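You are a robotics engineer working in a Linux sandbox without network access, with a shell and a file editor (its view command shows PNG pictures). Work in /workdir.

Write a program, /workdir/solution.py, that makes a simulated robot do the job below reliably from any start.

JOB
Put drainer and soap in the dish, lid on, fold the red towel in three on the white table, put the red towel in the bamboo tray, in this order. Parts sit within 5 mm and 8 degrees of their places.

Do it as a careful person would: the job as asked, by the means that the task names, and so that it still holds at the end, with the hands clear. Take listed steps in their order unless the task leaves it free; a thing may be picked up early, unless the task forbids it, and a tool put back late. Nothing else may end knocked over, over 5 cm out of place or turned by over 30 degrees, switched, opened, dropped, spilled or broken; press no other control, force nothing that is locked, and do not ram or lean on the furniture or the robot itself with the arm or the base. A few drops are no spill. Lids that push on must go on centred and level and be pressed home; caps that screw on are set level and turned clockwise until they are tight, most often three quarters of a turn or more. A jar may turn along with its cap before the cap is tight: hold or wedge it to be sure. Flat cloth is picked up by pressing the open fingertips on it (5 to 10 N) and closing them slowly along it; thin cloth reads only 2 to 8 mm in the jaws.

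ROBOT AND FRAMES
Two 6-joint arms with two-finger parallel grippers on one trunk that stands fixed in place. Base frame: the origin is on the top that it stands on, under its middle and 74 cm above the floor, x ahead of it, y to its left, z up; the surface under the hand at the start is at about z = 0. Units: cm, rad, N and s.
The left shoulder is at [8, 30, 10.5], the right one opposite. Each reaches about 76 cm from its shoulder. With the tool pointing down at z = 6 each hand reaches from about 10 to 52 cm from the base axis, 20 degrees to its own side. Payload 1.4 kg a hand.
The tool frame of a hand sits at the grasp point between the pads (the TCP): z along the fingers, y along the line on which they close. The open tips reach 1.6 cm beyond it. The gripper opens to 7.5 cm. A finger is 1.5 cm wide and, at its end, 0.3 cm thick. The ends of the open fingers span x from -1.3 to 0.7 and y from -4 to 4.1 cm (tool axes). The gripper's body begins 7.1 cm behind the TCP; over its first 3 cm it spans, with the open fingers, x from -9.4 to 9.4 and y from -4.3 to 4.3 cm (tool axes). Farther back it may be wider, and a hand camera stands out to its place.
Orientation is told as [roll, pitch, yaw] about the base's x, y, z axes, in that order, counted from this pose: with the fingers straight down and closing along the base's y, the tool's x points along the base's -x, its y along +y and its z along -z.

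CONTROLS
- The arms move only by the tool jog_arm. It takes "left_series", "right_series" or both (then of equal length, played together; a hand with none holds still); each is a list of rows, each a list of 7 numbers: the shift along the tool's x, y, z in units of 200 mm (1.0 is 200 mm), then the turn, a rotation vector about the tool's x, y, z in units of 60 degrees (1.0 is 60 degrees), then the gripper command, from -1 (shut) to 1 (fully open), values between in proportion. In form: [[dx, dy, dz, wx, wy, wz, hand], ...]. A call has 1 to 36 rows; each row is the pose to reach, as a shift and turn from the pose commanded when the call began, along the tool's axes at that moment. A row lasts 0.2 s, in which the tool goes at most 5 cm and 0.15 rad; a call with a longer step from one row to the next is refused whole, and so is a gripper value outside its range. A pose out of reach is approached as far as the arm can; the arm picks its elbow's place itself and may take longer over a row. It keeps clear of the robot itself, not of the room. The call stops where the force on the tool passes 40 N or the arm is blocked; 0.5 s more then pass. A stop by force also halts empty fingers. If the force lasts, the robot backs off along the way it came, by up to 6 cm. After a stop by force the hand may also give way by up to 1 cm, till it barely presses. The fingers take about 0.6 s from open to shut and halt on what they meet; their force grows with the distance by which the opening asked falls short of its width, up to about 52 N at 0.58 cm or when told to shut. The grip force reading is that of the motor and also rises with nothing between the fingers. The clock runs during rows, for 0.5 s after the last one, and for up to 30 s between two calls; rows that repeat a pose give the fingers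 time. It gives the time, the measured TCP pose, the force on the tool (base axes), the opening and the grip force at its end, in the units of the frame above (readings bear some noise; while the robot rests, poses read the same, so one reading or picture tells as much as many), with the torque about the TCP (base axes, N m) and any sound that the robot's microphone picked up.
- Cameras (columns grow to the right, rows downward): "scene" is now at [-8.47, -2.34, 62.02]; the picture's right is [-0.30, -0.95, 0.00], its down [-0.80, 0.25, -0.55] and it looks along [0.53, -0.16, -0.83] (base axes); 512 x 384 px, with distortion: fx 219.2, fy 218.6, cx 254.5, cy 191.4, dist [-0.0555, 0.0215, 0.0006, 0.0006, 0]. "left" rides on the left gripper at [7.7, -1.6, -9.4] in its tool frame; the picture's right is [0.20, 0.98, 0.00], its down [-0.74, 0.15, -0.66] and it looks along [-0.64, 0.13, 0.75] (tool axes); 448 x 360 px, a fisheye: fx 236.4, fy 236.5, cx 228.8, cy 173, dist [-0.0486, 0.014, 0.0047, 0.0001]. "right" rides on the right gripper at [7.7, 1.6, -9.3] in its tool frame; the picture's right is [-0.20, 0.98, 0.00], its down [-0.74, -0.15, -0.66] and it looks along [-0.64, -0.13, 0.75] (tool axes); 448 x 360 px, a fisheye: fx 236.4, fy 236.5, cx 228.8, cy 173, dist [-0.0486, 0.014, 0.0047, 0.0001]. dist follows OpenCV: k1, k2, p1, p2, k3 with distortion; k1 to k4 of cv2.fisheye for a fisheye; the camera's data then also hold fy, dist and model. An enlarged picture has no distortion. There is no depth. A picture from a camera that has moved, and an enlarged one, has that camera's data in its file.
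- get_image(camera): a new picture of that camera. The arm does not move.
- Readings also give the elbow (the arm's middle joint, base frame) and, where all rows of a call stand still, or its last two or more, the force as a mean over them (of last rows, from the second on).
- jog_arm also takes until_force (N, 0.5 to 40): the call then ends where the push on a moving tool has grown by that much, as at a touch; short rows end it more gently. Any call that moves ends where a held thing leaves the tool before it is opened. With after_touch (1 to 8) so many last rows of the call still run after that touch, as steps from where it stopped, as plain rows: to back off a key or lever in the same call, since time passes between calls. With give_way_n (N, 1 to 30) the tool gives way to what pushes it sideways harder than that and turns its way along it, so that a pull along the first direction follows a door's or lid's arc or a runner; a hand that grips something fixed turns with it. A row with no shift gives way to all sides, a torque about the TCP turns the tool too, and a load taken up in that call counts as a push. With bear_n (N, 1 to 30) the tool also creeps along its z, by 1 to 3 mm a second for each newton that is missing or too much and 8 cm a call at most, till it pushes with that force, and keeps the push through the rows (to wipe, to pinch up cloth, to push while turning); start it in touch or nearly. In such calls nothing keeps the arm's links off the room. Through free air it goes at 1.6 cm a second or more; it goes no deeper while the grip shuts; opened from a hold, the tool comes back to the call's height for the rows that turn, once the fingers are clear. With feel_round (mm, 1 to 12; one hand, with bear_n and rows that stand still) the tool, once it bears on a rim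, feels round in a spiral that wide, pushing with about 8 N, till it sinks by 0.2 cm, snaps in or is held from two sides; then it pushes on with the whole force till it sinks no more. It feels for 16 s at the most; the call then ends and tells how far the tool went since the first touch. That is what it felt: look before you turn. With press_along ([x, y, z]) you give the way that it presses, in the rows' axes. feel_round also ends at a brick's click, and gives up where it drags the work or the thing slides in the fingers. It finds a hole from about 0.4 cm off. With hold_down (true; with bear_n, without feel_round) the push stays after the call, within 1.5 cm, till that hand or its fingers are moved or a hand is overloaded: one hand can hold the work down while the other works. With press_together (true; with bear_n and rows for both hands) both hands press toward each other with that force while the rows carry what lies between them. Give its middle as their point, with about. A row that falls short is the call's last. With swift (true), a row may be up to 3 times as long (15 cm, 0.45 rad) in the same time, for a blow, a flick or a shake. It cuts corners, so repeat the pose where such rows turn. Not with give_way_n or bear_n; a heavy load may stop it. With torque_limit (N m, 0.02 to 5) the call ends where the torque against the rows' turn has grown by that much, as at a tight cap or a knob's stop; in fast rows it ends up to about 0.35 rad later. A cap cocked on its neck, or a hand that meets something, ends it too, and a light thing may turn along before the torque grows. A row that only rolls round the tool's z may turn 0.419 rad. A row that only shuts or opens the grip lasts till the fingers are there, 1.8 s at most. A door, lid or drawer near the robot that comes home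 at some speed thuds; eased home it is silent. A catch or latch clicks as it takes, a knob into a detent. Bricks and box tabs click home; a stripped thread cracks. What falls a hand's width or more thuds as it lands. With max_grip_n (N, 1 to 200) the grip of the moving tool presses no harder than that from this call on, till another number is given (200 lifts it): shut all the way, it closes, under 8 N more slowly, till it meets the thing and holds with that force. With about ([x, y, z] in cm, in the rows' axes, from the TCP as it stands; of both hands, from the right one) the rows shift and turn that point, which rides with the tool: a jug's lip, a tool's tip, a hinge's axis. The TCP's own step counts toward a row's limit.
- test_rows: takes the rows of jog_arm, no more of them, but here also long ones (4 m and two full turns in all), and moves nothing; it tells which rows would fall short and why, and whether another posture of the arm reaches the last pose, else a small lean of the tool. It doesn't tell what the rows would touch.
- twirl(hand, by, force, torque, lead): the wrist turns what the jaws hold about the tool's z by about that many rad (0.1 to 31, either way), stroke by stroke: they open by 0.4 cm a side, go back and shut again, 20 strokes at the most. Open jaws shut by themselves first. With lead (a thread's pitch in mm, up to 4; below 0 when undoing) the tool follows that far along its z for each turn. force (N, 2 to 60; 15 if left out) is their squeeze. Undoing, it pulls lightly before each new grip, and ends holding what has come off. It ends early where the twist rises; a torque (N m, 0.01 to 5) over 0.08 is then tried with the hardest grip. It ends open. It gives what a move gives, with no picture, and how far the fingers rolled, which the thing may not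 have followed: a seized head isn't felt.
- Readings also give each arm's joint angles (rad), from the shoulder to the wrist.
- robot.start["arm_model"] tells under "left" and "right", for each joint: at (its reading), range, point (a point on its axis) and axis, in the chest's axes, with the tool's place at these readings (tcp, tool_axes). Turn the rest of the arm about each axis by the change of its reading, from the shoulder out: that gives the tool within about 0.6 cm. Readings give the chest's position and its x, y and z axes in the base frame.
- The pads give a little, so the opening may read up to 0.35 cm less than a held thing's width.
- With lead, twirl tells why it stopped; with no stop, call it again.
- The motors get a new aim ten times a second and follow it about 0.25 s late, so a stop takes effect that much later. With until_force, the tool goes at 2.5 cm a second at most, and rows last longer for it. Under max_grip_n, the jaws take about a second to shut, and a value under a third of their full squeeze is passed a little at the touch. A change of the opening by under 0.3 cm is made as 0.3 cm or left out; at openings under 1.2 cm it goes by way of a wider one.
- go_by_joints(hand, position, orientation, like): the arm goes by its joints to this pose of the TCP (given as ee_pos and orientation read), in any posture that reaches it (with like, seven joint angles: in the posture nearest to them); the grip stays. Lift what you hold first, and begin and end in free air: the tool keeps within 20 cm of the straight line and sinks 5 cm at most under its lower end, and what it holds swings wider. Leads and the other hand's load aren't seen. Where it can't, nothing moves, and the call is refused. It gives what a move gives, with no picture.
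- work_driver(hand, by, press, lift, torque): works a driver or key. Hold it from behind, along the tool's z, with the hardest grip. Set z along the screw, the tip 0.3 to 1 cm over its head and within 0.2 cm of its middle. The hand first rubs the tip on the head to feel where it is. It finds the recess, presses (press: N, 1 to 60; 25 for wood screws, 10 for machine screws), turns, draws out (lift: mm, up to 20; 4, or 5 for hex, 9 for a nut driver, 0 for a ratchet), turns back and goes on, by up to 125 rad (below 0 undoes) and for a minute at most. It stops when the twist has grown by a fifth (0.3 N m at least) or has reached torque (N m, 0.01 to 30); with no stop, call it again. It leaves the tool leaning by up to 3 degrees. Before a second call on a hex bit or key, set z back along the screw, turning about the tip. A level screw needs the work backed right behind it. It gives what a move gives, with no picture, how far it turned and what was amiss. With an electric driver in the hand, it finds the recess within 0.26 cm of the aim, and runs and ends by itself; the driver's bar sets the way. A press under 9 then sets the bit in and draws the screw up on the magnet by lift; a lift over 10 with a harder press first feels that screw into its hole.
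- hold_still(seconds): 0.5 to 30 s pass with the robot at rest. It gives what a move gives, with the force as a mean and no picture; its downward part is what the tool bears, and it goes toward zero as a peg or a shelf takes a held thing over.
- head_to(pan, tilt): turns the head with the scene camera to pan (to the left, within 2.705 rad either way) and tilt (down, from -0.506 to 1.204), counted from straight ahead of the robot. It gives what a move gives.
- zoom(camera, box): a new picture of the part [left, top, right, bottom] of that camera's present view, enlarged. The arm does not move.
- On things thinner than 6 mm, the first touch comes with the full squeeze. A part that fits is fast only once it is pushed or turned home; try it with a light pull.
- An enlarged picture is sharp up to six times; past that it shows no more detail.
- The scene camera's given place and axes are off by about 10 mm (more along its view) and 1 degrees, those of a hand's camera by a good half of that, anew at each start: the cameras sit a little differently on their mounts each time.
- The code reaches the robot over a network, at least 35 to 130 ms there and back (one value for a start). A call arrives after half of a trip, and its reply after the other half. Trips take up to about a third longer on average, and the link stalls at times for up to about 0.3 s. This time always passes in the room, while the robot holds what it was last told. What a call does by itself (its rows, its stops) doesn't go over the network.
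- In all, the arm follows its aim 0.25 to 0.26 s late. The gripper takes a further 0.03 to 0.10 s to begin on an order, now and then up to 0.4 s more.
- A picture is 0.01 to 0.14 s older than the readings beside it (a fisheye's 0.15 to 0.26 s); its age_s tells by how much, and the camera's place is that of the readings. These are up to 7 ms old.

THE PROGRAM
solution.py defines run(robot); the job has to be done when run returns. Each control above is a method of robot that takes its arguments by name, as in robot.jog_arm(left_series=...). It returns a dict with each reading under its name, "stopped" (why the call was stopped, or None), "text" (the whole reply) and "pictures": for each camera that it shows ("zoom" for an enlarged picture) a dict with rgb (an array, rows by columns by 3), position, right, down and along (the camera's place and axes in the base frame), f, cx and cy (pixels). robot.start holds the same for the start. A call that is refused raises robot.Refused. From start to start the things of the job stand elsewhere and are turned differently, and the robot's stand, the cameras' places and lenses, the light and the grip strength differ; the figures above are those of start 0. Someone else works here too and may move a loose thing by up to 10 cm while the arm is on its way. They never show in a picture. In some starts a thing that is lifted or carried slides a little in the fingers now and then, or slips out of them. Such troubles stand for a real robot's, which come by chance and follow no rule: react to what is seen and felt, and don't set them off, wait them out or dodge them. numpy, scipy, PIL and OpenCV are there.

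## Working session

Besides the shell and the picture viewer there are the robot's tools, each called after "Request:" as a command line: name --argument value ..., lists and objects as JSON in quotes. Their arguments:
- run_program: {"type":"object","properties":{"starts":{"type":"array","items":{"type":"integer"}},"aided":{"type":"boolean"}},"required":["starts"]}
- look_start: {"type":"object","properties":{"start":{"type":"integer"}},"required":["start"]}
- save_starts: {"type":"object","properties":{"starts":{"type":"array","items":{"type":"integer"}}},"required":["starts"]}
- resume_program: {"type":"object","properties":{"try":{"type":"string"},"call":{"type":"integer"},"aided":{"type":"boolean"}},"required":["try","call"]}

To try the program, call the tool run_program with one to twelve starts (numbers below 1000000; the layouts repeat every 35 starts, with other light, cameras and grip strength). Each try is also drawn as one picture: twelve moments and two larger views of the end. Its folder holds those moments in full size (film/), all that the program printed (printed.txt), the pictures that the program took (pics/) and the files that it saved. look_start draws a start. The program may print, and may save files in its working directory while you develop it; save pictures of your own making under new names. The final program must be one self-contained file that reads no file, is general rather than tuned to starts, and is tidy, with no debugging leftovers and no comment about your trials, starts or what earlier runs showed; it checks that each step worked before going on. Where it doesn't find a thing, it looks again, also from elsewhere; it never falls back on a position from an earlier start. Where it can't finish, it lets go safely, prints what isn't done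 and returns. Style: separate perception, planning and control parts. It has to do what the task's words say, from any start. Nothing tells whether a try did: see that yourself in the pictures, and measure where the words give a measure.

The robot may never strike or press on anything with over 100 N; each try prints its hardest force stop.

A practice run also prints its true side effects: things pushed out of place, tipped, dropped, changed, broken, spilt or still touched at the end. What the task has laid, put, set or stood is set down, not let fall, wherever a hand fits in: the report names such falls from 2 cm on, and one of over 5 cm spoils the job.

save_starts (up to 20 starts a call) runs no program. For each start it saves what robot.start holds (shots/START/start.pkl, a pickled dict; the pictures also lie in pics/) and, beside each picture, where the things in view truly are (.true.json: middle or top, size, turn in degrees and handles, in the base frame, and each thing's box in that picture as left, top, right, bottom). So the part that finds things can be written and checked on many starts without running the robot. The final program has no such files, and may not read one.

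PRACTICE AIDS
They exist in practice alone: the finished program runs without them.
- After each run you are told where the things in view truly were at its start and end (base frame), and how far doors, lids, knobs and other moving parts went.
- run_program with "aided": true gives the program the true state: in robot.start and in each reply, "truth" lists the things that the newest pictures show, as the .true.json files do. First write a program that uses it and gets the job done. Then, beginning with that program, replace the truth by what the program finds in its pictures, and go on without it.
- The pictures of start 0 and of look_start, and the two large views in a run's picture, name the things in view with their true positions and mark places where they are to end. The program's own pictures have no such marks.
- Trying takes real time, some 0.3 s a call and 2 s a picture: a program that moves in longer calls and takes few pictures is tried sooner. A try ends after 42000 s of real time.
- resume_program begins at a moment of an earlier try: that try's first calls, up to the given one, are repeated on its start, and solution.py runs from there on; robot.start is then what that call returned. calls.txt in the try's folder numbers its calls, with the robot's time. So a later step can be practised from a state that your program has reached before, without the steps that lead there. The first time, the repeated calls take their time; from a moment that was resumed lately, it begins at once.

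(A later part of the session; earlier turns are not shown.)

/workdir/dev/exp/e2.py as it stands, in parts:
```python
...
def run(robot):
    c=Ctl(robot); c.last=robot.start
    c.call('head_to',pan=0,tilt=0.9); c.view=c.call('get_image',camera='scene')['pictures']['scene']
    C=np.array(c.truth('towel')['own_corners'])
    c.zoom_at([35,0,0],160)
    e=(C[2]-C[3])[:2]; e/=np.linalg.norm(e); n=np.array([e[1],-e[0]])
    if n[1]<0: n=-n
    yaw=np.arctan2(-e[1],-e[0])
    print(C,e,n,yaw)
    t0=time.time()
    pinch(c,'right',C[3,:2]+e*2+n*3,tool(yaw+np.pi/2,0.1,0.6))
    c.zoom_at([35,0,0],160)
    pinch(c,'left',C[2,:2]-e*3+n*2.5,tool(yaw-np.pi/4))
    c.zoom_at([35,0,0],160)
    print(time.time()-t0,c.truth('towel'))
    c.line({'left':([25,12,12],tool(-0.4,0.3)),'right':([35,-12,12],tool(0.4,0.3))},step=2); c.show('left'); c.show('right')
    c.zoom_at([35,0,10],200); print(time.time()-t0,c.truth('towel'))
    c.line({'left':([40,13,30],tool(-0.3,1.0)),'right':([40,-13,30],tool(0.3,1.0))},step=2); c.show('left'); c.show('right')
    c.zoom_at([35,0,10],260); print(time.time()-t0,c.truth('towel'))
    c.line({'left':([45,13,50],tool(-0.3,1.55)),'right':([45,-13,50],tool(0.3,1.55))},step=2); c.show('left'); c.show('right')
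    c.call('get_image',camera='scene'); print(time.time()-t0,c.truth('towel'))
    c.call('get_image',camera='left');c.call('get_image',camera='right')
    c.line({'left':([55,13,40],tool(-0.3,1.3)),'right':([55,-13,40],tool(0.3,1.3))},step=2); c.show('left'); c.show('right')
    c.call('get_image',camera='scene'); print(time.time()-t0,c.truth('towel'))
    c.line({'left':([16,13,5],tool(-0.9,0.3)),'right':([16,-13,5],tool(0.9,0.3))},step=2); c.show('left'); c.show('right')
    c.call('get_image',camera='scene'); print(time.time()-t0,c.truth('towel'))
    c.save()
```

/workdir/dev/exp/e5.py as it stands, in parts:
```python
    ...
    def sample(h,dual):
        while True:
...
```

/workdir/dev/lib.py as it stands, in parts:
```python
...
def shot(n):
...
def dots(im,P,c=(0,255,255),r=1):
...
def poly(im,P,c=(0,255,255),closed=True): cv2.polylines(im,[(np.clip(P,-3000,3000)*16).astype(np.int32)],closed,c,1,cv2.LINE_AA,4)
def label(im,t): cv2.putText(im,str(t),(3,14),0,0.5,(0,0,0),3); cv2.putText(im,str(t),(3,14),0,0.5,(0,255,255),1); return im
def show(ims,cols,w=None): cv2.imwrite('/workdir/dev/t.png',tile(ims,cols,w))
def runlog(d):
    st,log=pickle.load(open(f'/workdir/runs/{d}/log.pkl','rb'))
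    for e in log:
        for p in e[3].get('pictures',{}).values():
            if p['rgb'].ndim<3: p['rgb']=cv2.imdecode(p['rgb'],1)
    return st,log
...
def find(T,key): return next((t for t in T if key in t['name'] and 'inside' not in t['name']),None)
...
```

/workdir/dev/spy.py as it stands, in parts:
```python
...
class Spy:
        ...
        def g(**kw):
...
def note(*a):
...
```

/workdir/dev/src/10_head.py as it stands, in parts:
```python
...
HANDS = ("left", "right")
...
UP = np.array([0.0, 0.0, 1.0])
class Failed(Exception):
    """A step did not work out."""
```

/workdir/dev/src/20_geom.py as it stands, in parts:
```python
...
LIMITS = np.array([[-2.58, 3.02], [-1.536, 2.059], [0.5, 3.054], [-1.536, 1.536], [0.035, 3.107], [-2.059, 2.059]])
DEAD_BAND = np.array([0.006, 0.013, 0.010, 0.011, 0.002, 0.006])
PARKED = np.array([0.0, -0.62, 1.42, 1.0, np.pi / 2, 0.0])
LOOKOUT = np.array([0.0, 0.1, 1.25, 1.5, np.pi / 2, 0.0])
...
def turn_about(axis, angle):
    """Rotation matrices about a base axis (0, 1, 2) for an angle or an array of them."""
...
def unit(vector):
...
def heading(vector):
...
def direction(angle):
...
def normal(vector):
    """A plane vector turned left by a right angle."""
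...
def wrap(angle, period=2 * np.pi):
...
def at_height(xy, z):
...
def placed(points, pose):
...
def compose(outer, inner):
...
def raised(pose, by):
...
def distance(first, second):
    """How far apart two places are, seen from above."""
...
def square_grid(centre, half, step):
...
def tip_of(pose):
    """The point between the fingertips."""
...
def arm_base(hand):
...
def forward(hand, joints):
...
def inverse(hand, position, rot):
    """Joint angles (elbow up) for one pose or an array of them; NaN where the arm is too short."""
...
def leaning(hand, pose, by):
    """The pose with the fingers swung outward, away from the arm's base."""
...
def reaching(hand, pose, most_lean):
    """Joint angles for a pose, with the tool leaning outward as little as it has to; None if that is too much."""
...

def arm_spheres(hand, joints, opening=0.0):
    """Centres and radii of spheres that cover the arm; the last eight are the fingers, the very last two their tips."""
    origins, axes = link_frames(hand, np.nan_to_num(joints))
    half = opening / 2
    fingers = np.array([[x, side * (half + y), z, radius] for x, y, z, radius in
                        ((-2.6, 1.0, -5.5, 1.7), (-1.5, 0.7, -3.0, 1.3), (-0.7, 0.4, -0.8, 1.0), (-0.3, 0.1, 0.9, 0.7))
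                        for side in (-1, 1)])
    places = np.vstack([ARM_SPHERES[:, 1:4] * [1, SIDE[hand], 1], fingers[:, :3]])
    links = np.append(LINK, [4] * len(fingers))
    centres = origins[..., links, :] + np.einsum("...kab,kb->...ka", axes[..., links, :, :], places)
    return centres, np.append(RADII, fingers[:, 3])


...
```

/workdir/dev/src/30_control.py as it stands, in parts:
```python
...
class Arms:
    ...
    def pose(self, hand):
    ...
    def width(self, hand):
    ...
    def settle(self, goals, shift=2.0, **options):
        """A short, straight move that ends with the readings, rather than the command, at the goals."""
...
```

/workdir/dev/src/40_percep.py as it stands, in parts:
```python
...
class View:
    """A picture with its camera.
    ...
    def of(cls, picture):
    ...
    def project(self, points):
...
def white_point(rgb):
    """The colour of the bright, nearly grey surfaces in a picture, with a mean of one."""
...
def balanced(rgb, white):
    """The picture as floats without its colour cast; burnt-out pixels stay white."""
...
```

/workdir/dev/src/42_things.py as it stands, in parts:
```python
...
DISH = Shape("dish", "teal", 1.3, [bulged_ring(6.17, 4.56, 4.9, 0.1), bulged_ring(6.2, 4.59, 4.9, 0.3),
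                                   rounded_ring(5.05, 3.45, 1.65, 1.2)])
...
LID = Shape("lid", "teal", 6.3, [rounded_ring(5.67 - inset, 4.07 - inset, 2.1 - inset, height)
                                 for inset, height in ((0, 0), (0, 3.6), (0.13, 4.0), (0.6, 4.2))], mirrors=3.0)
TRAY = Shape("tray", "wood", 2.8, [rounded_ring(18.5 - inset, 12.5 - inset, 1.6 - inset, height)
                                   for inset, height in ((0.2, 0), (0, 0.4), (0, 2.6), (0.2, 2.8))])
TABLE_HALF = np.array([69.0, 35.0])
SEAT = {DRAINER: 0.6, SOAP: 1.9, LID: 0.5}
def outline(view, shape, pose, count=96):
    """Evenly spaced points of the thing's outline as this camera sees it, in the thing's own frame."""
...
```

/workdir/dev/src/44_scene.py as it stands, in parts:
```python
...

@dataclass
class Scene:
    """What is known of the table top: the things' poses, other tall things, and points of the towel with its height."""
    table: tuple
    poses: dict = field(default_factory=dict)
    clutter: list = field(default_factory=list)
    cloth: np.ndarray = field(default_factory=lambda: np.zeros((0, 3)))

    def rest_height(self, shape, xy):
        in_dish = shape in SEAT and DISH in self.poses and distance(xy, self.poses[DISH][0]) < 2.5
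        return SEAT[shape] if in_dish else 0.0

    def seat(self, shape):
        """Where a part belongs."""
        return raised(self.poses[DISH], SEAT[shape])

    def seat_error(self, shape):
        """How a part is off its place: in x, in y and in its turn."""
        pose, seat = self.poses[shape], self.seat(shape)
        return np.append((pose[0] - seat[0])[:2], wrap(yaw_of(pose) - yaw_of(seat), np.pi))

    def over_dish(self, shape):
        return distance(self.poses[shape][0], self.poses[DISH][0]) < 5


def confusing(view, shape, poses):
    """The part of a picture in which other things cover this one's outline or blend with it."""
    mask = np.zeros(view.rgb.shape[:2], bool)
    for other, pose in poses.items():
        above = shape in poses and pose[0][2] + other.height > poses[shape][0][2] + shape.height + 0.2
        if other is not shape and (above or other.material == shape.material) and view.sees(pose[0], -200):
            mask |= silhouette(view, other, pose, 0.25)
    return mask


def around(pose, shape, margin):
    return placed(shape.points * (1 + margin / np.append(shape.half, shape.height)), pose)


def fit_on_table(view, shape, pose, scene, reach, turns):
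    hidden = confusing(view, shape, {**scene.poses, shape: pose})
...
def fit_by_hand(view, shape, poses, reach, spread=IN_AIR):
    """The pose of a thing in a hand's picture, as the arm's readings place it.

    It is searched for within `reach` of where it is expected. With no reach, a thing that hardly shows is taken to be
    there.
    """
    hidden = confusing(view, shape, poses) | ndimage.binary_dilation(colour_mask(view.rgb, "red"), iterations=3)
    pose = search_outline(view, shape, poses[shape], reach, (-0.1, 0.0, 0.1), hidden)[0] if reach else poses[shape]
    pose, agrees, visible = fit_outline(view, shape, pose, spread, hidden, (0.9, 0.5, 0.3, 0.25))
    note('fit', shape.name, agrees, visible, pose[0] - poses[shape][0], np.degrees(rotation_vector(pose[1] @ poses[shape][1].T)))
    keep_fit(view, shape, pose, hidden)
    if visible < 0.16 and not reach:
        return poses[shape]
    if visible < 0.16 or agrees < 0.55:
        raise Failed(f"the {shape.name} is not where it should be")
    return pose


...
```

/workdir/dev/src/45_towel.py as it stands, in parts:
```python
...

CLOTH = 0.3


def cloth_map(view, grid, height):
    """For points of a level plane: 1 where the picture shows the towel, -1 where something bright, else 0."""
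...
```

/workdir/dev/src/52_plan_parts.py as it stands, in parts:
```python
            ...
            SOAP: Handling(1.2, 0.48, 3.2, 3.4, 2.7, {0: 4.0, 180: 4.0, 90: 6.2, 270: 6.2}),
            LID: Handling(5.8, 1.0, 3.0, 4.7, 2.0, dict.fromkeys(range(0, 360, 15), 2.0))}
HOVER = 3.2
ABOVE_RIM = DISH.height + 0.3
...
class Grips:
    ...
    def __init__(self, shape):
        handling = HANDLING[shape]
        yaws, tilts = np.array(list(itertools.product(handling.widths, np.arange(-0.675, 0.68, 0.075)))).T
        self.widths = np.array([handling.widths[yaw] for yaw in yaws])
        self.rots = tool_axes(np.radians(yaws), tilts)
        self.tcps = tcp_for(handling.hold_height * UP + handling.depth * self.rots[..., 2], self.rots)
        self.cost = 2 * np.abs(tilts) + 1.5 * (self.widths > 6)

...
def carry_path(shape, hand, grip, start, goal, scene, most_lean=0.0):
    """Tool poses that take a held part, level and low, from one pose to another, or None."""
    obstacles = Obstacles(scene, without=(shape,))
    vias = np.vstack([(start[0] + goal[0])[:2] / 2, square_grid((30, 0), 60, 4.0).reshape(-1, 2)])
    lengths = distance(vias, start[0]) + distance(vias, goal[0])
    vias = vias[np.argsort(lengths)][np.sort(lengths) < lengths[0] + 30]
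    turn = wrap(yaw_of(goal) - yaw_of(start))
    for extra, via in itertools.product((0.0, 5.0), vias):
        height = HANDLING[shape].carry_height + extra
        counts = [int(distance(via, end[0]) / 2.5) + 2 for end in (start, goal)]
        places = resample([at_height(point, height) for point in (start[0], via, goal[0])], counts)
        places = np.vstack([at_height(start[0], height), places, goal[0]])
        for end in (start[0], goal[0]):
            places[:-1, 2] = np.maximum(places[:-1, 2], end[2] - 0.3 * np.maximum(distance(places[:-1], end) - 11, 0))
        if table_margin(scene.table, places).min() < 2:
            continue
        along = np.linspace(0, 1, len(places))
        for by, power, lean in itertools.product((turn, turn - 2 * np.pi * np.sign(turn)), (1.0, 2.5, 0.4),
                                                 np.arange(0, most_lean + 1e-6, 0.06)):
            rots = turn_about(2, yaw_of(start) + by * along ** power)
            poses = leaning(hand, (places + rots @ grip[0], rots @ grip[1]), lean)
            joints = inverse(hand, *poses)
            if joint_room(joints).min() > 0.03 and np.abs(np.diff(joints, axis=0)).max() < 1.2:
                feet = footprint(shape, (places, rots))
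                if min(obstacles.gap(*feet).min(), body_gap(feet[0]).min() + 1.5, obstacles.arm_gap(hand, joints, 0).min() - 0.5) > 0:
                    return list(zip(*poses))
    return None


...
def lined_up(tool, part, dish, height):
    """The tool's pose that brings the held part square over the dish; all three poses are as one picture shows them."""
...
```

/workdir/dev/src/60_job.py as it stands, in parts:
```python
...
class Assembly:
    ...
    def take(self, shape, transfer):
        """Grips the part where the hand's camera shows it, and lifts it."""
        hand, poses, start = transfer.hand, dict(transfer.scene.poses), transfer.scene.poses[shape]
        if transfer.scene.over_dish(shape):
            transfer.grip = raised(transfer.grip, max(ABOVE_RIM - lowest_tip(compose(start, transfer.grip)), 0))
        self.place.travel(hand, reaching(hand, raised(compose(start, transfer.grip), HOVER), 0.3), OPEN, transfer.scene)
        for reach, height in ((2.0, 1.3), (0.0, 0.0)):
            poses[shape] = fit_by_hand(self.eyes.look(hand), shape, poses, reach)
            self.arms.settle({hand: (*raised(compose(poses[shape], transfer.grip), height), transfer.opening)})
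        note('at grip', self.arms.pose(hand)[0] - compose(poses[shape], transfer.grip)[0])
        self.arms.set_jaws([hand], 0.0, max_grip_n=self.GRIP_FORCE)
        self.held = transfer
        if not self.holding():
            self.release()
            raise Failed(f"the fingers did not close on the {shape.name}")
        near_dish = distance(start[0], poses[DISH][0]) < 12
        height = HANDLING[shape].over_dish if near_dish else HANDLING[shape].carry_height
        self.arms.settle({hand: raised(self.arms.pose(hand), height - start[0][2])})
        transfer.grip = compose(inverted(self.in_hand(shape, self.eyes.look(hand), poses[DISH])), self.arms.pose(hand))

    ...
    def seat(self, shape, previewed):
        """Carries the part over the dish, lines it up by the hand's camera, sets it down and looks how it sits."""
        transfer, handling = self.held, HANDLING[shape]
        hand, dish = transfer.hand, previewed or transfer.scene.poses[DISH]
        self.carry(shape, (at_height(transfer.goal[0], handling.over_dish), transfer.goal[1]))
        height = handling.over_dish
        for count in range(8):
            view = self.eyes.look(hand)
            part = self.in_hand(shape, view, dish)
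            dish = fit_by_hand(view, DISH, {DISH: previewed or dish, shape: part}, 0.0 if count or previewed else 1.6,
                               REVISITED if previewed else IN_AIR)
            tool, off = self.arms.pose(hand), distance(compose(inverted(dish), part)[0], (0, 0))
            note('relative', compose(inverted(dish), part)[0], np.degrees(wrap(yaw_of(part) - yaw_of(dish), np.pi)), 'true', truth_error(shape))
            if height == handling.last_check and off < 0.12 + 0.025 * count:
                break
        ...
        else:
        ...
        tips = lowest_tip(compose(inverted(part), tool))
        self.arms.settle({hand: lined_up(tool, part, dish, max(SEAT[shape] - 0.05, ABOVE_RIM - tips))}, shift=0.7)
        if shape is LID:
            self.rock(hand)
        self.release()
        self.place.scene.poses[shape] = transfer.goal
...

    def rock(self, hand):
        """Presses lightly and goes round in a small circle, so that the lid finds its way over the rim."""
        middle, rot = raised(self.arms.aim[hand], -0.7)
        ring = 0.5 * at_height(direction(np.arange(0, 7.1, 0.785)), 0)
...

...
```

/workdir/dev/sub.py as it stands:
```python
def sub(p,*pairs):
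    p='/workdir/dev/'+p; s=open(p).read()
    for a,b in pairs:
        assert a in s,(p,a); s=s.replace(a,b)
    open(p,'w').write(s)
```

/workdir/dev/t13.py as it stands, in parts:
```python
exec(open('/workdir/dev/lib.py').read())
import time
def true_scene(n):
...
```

```bash
cd /workdir && python3 - <<'EOF'
import sys; sys.path.insert(0,'/workdir/dev')
from sub import sub
sub('src/20_geom.py',("""PARKED = np.array""","""STIFFNESS = np.array([8000.0, 8000.0, 8000.0, 1000.0, 1000.0, 1000.0])
PARKED = np.array"""),
('''def arm_spheres(hand''','''def pressing(hand, pose, force):
    """The command with which soft joints press the fingertips, which rest at this pose, straight down with this force."""
    joints = inverse(hand, *pose[:2])
    levers = (tip_of(forward(hand, joints + 1e-4 * np.eye(6))) - tip_of(forward(hand, joints)))[:, 2] / 1e-4
    return (*forward(hand, np.clip(joints - force * levers / STIFFNESS, *(LIMITS.T + [[0.01], [-0.01]]))), *pose[2:])


def arm_spheres(hand'''))
sub('src/52_plan_parts.py',("3.0, 4.7, 2.0, dict","3.0, 5.4, 2.0, dict"),("np.arange(-0.675, 0.68, 0.075)","np.arange(-0.825, 0.83, 0.075)"),
("""            poses = leaning(hand, (places + rots @ grip[0], rots @ grip[1]), lean)""","""            poses = leaning(hand, (places + rots @ grip[0] + lean * shape.half[0] * UP, rots @ grip[1]), lean)"""))
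sub('src/44_scene.py',("""    if visible < 0.16 or agrees < 0.55:""","""    if visible < 0.16 or agrees < (0.5 if reach else 0.3):"""))
sub('src/60_job.py',("""        self.arms.settle({hand: lined_up(tool, part, dish, max(SEAT[shape] - 0.05, ABOVE_RIM - tips))}, shift=0.7)
        if shape is LID:
            self.rock(hand)
""","""        down = lined_up(tool, part, dish, max(SEAT[shape] - 0.05, ABOVE_RIM - tips))
        self.arms.settle({hand: down}, shift=0.7)
        if shape is LID:
            self.rock(hand, down)
"""),("""    def rock(self, hand):""","""    def rock(self, hand, pose):"""),
("""raised(self.arms.aim[hand], -0.7)""","""pressing(hand, forward(hand, reaching(hand, pose, 0.16)), 2.5)"""),
("""        note('at grip', self.arms.pose(hand)[0] - compose(poses[shape], transfer.grip)[0])
""","""        if np.linalg.norm(self.arms.pose(hand)[0] - compose(poses[shape], transfer.grip)[0]) > 0.45:
            self.arms.settle({hand: compose(poses[shape], transfer.grip)})
        note('at grip', self.arms.pose(hand)[0] - compose(poses[shape], transfer.grip)[0])
"""))
EOF
cd dev && sed -i 's/if tr is None: line+=.*$//' t13.py && time python3 t13.py
```

```text
0 cloth 109 | dra R t0.00 w5.2 | soa R t0.00 w4.0 | lid R t0.00 w2.0 0.3s
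1 cloth 102 | dra R t0.00 w5.2 | soa R t0.22 w4.0 | lid R t0.00 w2.0 0.3s
2 cloth 110 | dra R t0.00 w5.2 | soa R t0.15 w4.0 | lid R t0.00 w2.0 0.3s
3 cloth 104 | dra R t0.00 w5.2 | soa R t0.45 w4.0 | lid R t0.00 w2.0 0.2s
4 cloth 97 | dra R t0.00 w5.2 | soa R t0.22 w4.0 | lid R t0.00 w2.0 0.3s
5 cloth 98 | dra R t0.00 w5.2 | soa R t0.00 w4.0 | lid R t0.22 w2.0 0.3s
6 cloth 110 | dra R t0.00 w5.2 | soa L t0.67 w6.2 | lid R t0.00 w2.0 0.3s
7 cloth 91 | dra R t0.00 w5.2 | soa R t0.30 w4.0 | lid R t0.00 w2.0 0.2s
8 cloth 115 | dra R t0.00 w5.2 | soa R t0.67 w6.2 | lid R t0.00 w2.0 11.2s
9 cloth 98 | dra R t0.15 w5.2 | soa R t0.30 w4.0 | lid R t0.00 w2.0 0.2s
10 cloth 96 | dra R t0.52 w5.2 | soa R t0.75 w6.2 | lid R t0.22 w2.0 0.2s
11 cloth 95 | dra R t0.22 w5.2 | soa R t0.00 w4.0 | lid R t0.00 w2.0 0.2s
12 cloth 110 | dra R t0.00 w5.2 | soa R t0.00 w4.0 | lid R t0.00 w2.0 0.3s
13 cloth 127 | dra R t0.00 w5.2 | soa R t0.00 w4.0 | lid R t0.07 w2.0 0.3s
14 cloth 95 | dra R t0.00 w5.2 | soa R t0.00 w4.0 | lid R t0.00 w2.0 0.3s
15 cloth 93 | dra R t0.00 w5.2 | soa R t0.00 w4.0 | lid R t0.00 w2.0 0.3s
16 cloth 96 | dra R t0.37 w5.2 | soa R t0.15 w4.0 | lid R t0.30 w2.0 0.2s
17 cloth 101 | dra R t0.00 w5.2 | soa R t0.15 w4.0 | lid R t0.07 w2.0 0.2s
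18 cloth 109 | dra R t0.00 w5.2 | soa R t0.00 w4.0 | lid R t0.00 w2.0 0.5s
19 cloth 90 | dra R t0.45 w5.2 | soa R t0.22 w4.0 | lid R t0.30 w2.0 0.2s
20 cloth 118 | dra R t0.00 w5.2 | soa R t0.07 w4.0 | lid R t0.00 w2.0 0.3s
21 cloth 94 | dra R t0.00 w5.2 | soa R t0.00 w4.0 | lid R t0.00 w2.0 0.3s
22 cloth 111 | dra R t0.08 w5.2 | soa R t0.00 w4.0 | lid R t0.00 w2.0 0.2s
23 cloth 106 | dra R t0.00 w5.2 | soa R t0.00 w4.0 | lid R t0.00 w2.0 0.2s
24 cloth 116 | dra R t0.00 w5.2 | soa R t0.15 w4.0 | lid R t0.00 w2.0 0.2s
25 cloth 98 | dra L t0.60 w5.2 via[ 30. -12.] R t0.00 w5.2 | soa R t0.00 w4.0 | lid R t0.00 w2.0 6.0s
26 cloth 88 | dra R t0.00 w5.2 | soa L t0.07 w4.0 | lid R t0.15 w2.0 0.3s
27 cloth 111 | dra R t0.22 w5.2 | soa R t0.22 w4.0 | lid R t0.00 w2.0 0.2s
28 cloth 92 | dra R t0.00 w5.2 | soa R t0.00 w4.0 | lid R t0.00 w2.0 0.4s
29 cloth 96 | dra R t0.00 w5.2 | soa R t0.30 w4.0 | lid R t0.00 w2.0 0.2s
30 cloth 99 | dra R t0.37 w5.2 | soa R t0.00 w4.0 | lid R t0.00 w2.0 0.3s
31 cloth 120 | dra R t0.07 w5.2 | soa L t0.07 w4.0 | lid R t0.00 w2.0 0.4s
32 cloth 99 | dra R t0.30 w5.2 | soa R t0.00 w4.0 | lid R t0.00 w2.0 0.3s
33 cloth 90 | dra R t0.60 w5.2 | soa R t0.52 w4.0 | lid R t0.60 w2.0 0.1s
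34 cloth 118 | dra R t0.07 w5.2 | soa R t0.45 w6.2 | lid R t0.00 w2.0 0.3s
real	0m28.099s
user	0m26.638s
sys	0m1.651s
```

```bash
cd /workdir && ls runs/017_start92/ | tr '\n' ' '; ls runs | grep -E "^01[567]" | tr '\n' ' '; cat > dev/t19.py <<'EOF'
from lib import *
ims=[]
for n in range(35):
    st=shot(n); T=st['truth']; tw=find(T,'towel'); C=np.array(tw['own_corners'])
    v=View.of(st['pictures']['scene']); v.rgb=balanced(v.rgb,white_point(v.rgb))
    tb=find(T,'table'); yaw=np.radians(tb['yaw']-90)
    c=np.array(tw['centre'][:2]); g=square_grid((0,0),26,0.28); g=np.stack([-g[...,1],-g[...,0]],-1)@turn_about(2,yaw)[:2,:2].T+c
    im=(np.clip(sample(v.rgb,v.project(at_height(g,0.5))),0,1)*255).astype(np.uint8)[...,::-1].copy()
    for k,p in enumerate(C):
        l=(p[:2]-c)@turn_about(2,yaw)[:2,:2]; px=np.array([-l[1],-l[0]])/0.28+len(g)/2
        dots(im,px,(0,255,255),2); cv2.putText(im,str(k),tuple(px.astype(int)+3),0,0.4,(255,0,0),1)
    ims.append(label(im,n))
show(ims,7)
EOF
cd dev && python3 t19.py
```

```text
007_p0a_right.png 008_p0a_left.png 011_p0b_right.png 012_p0b_left.png 015_hang0.png 018_r0_left.png 019_r0_right.png 022_flat0.png 028_p1a_left.png 029_p1a_right.png 032_p1b_left.png 033_p1b_right.png 035_hang1.png 037_z0.png 041_d1_right.png 043_o1_right.png 045_u1_right.png 047_fold.png 050_ka_left.png 053_kb_left.png 055_khang.png 057_kc_left.png 061_top_left.png 063_end.png calls.txt film.png log.pkl out.txt printed.txt solution.py 015_start127 015_start162 015_start197 015_start22 015_start232 015_start267 015_start302 015_start337 015_start372 015_start407 015_start57 015_start92 016_start127 016_start162 016_start197 016_start22 016_start232 016_start267 016_start302 016_start337 016_start372 016_start407 016_start57 016_start92 017_start127 017_start162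 017_start197 017_start22 017_start232 017_start267 017_start302 017_start337 017_start372 017_start407 017_start57 017_start92 
```

View /workdir/dev/t.png

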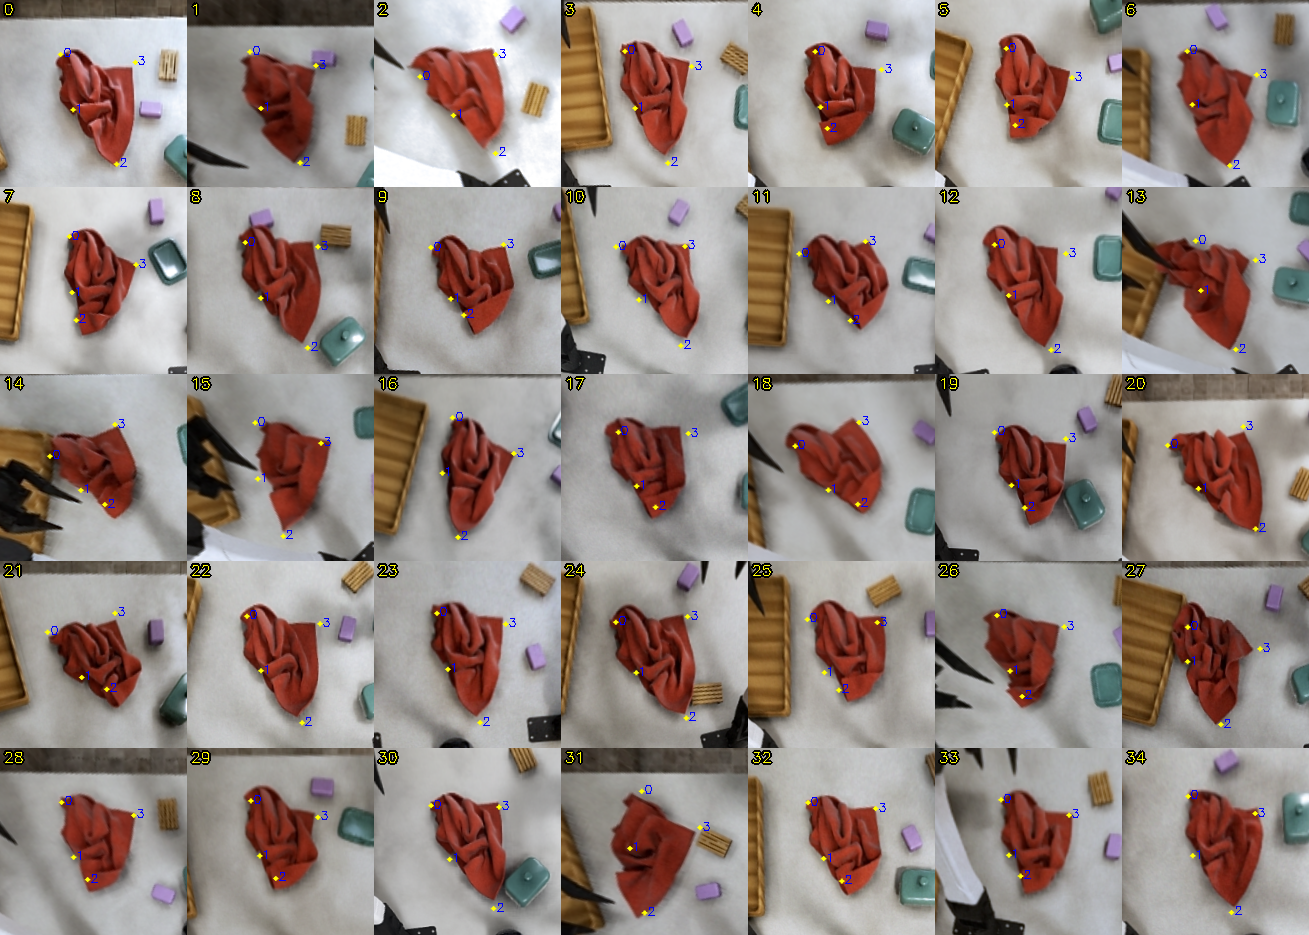

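```bash
cd /workdir && cat > dev/maps.py <<'EOF'
from t13 import *
S=2.4
def px(P): P=np.asarray(P,float); return np.stack([(75-P[...,1])*S,(100-P[...,0])*S],-1)
def draw_map(sc,n):
    im=np.full((int(112*S),int(135*S),3),40,np.uint8)
    cv2.fillPoly(im,[px(placed(at_height(TABLE_HALF*[[1,1],[1,-1],[-1,-1],[-1,1]],0),sc.table)).astype(np.int32)],(190,190,190))
    for sh,c in ((TRAY,(40,130,180)),(DISH,(130,130,30))): cv2.fillPoly(im,[cv2.convexHull(px(placed(sh.points,sc.poses[sh])).astype(np.int32))],c)
    dots(im,px(sc.cloth),(60,60,200),2)
    for h in HANDS:
        poly(im,px(arm_base(h)[:2]+51*direction(np.arange(0,6.3,0.1))),(0,120,0)); cv2.fillPoly(im,[px(arm_base(h)[:2]+np.array([4.5,10.5])*[[1,1],[1,-1],[-1,-1],[-1,1]]).astype(np.int32)],(0,0,0))
    dots(im,px([0,0]),(0,0,0),12)
    for c in sc.clutter: dots(im,px(c),(0,200,0),10)
    return label(im,n)
if __name__=='__main__':
    show([draw_map(true_scene(n),n) for n in (1,2,6,13,14,15,18,26,28,31,3,5,7,11,24,33)],4)
EOF
cd dev && python3 maps.py
```

```text
(no output)
```

View /workdir/dev/t.png

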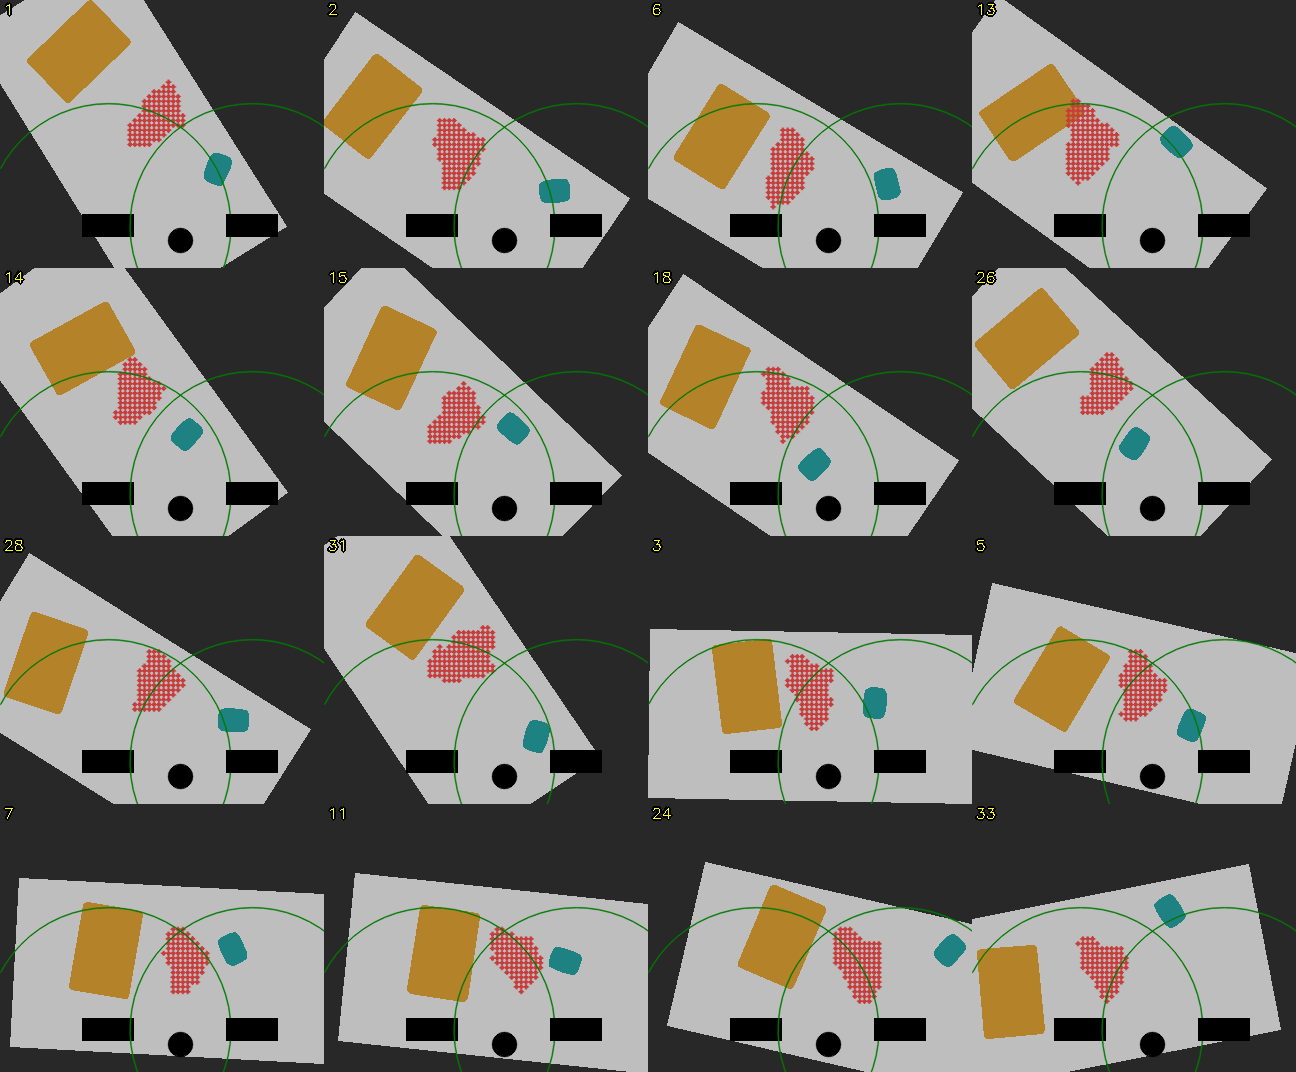

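```bash
cd /workdir/runs && python3 ../dev/tile.py 8 170 016_*/*flat0.png 017_*/*flat0.png 016_*/*hang0.png 017_start{92,232,372,407}/*khang.png 017_start{92,232,372,407}/*_fold.png 017_start{92,232,372,407}/*_end.png
```

```text
[ WARN:0@0.092] global loadsave.cpp:275 findDecoder imread_('016_*/*hang0.png'): can't open/read file: check file path/integrity
Traceback (most recent call last):
  File "/workdir/runs/../dev/tile.py", line 15, in <module>
    cv2.imwrite('/workdir/dev/t.png',tile(ims,cols,w or None))
                                     ~~~~^^^^^^^^^^^^^^^^^^^^
  File "/workdir/runs/../dev/tile.py", line 3, in tile
    if w: ims=[cv2.resize(i,(w,int(i.shape[0]*w/i.shape[1])),interpolation=cv2.INTER_AREA if w<i.shape[1] else cv2.INTER_CUBIC) for i in ims]
                                   ^^^^^^^
AttributeError: 'NoneType' object has no attribute 'shape'
```

View /workdir/dev/t.png

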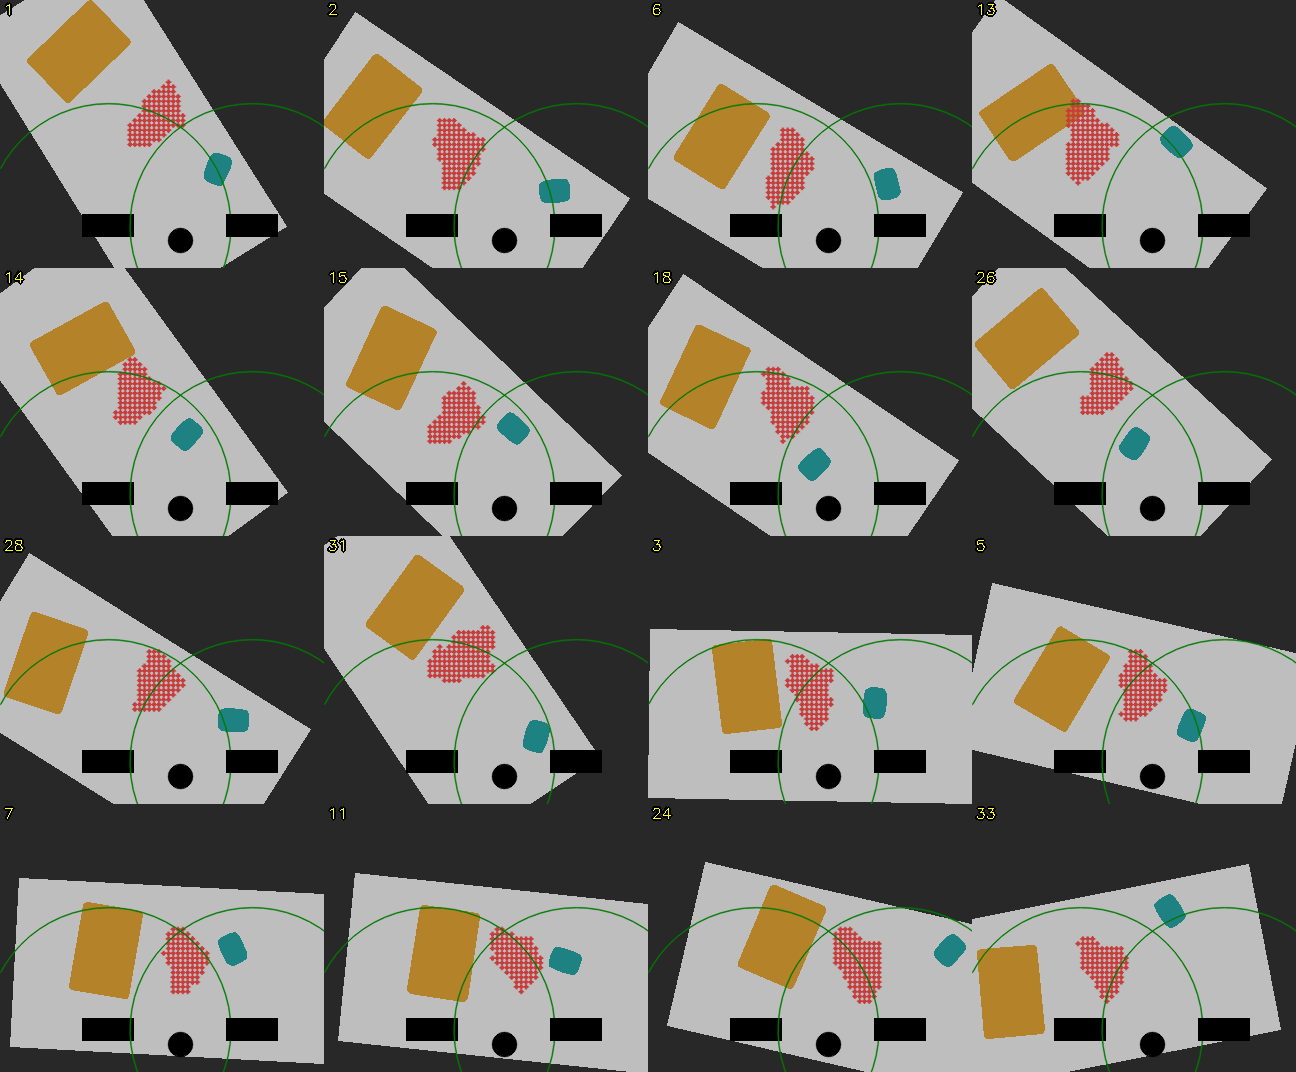

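```bash
cd /workdir/runs && python3 ../dev/tile.py 8 170 $(ls 016_*/*flat0.png 017_*/*flat0.png) $(ls 017_*/*hang0.png | head -8) $(for t in z0 khang fold end; do ls 017_start{92,232,372,337}/*_$t.png; done)
```

```text
(no output)
```

View /workdir/dev/t.png

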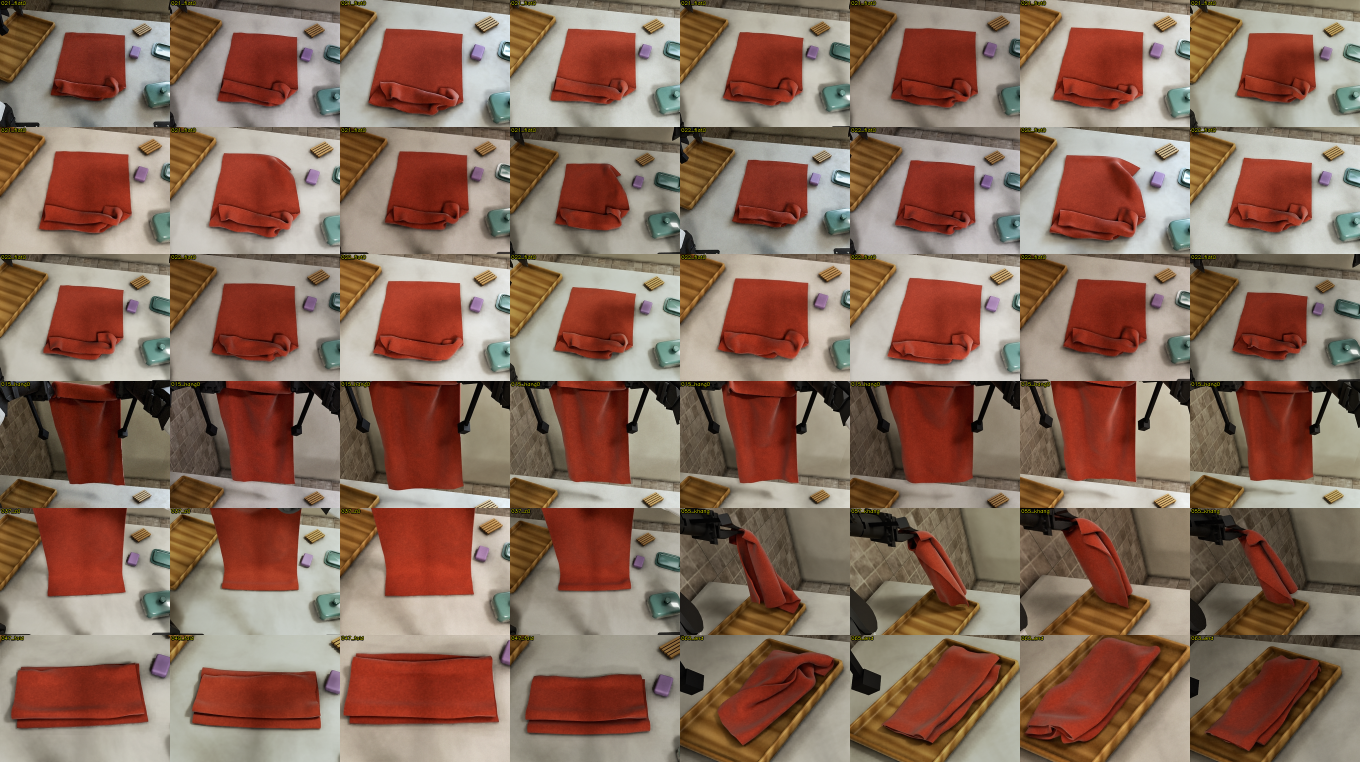

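```bash
cd /workdir
python3 - <<'EOF'
p='/workdir/dev/src/45_towel.py'
s=open(p).read().rstrip('\n')
s=s.replace("CLOTH = 0.3\n","CLOTH = 0.3\nWIDTH, LENGTH = 30.0, 45.3\n")
s+='''


@dataclass
class Corner:
    """A point of the towel's outline that juts out. `inward` halves it; `quality` is 1 for a flat, square corner."""
    tip: np.ndarray
    inward: float
    quality: float = 1.0
    index: int = 0


class Towel:
    """The lying towel as one picture shows it: its outline (anticlockwise, in even steps) and its corners."""

    STEP, GRAIN = 0.5, 0.25

    def __init__(self, view, near, height=CLOTH):
        grid = square_grid(near, 40, self.GRAIN)
        red = ndimage.binary_fill_holes(ndimage.binary_closing(cloth_map(view, grid, height) > 0, iterations=2))
        contours, _ = cv2.findContours(ndimage.binary_opening(red).astype(np.uint8), cv2.RETR_EXTERNAL, cv2.CHAIN_APPROX_NONE)
        contour = max(contours, key=cv2.contourArea, default=None)
        self.area = 0.0 if contour is None else cv2.contourArea(contour) * self.GRAIN ** 2
        if self.area < 60:
            raise Failed("the towel does not show")
        cells = ndimage.gaussian_filter1d(contour[::-1, 0].astype(float), 1.0, axis=0, mode="wrap")
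        length = np.append(0, np.cumsum(np.linalg.norm(np.diff(cells, axis=0), axis=1))) * self.GRAIN
        cells = np.stack([np.interp(np.arange(0, length[-1], self.STEP), length, column) for column in cells.T], 1)
        self.outline = grid[0, 0] + cells * self.GRAIN
        self.middle = grid[red].mean(0)
        inner = ndimage.binary_erosion(red, iterations=3)
        shade = np.log(sample(view.rgb[..., 0].copy(), view.project(at_height(grid, height))) + 0.03)
        slope = ndimage.gaussian_gradient_magnitude(shade, 1.0) / self.GRAIN
        self.inside, self.creases = grid[inner], np.clip(slope[inner] / 0.3, 0, 1)
        self.corners = self.find_corners()

    def creased(self, points, reach):
        """How creased the cloth is within reach of these points, from 0 to 1."""
        near = distance(self.inside[:, None], np.reshape(points, (-1, 2))).min(1) < reach
        return self.creases[near].mean() if near.any() else 1.0

    def stretch(self, first, last):
        """The part of the outline that leads from one index to another."""
        return self.outline[(first + np.arange((last - first) % len(self.outline) + 1)) % len(self.outline)]

    def find_corners(self, span=8):
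        ahead, behind = (unit(np.roll(self.outline, by, 0) - self.outline) for by in (-span, span))
        angle = (heading(behind) - heading(ahead)) % (2 * np.pi)
        corners = []
        for index in np.flatnonzero((angle == ndimage.minimum_filter1d(angle, 2 * span, mode="wrap")) & (angle < 2.5)):
            sides = self.stretch(index + 2, index + span), self.stretch(index - span, index - 2)[::-1]
            first, second = (heading(side[-1] - side[0]) for side in sides)
            spread, tip = (second - first) % (2 * np.pi), self.outline[index]
            flaws = [(spread - np.pi / 2) / 0.7, (angle[index] - spread) / 0.6, self.creased(tip, 4.5) / 0.6]
            corners.append(Corner(tip, heading(ahead[index]) + angle[index] / 2, np.exp(-np.dot(flaws, flaws)), index))
        return corners

    def likely_edges(self):
        """Pairs of corners that may be the two ends of a short edge, the likeliest first."""
        rated = []
        for first, second in itertools.permutations(self.corners, 2):
            edge, apart = self.stretch(first.index, second.index), distance(first.tip, second.tip)
            if 13 < apart < WIDTH + 3 and len(edge) < len(self.outline) / 2:
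                score = first.quality + second.quality + max(first.quality, second.quality) + 2 * apart / WIDTH
                score -= 2 * self.creased(edge[::4], 3.0) + max(len(edge) * self.STEP - WIDTH - 3, 0) / 6
                rated.append((score, first, second))
        return [pair for _, *pair in sorted(rated, key=lambda entry: -entry[0])]

    def open_edges(self):
        """The short edges that lie straight and flat with both their corners."""
        edges = []
        for first, second in self.likely_edges():
            along = unit(second.tip - first.tip)
            bow = np.abs((self.stretch(first.index, second.index) - first.tip) @ normal(along)).max()
            skew = max(abs(wrap(first.inward - heading(along) - np.pi / 4)), abs(wrap(second.inward - heading(-along) + np.pi / 4)))
            if distance(first.tip, second.tip) > WIDTH - 2.6 and bow < 2.0 and skew < 0.3 and min(first.quality, second.quality) > 0.45:
                edges.append((first, second))
        return edges

    def box(self):
        """The least rectangle round the towel: its middle, the heading of its length, its length and its width."""
        middle, size, degrees = cv2.minAreaRect(self.outline.astype(np.float32))
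        return np.array(middle), np.radians(degrees) + (size[0] < size[1]) * np.pi / 2, max(size), min(size)


'''
open(p,'w').write(s)
EOF
cat > dev/t20.py <<'EOF'
from lib import *
import time
def top(v,c,half=26,step=0.28):
    g=square_grid((0,0),half,step); g=np.stack([-g[...,1],-g[...,0]],-1)+c
    return (np.clip(sample(v.rgb,v.project(at_height(g,0.3))),0,1)*255).astype(np.uint8)[...,::-1].copy(), lambda p:(c-np.asarray(p)[...,:2])[...,::-1]/step+(len(g)-1)/2
def draw(v,tw,n,C=None,half=26,step=0.28):
    im,px=top(v,tw.middle,half,step)
    for c in tw.corners:
        poly(im,px([c.tip,c.tip+3*direction(c.inward)]),(255,255,0)); cv2.putText(im,'%d'%(c.quality*100),tuple(px(c.tip-2.5*direction(c.inward)).astype(int)+(-8,4)),0,0.38,(255,0,0),1)
    E=tw.likely_edges()
    if E: poly(im,px([E[0][0].tip,E[0][1].tip]),(0,255,255))
    for e in tw.open_edges(): poly(im,px([e[0].tip,e[1].tip]),(0,255,0))
    if C is not None: dots(im,px(C),(255,255,255),1.5)
    return label(im,n)
if __name__=='__main__':
    ims=[]
    for n in range(35):
        st=shot(n); t=find(st['truth'],'towel'); v=View.of(st['pictures']['scene']); v.rgb=balanced(v.rgb,white_point(v.rgb))
        t0=time.time(); tw=Towel(v,t['centre'][:2]); ims.append(draw(v,tw,n))
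    print(time.time()-t0); show(ims,7)
EOF
cd dev && python3 t20.py
```

```text
0.07046914100646973
```

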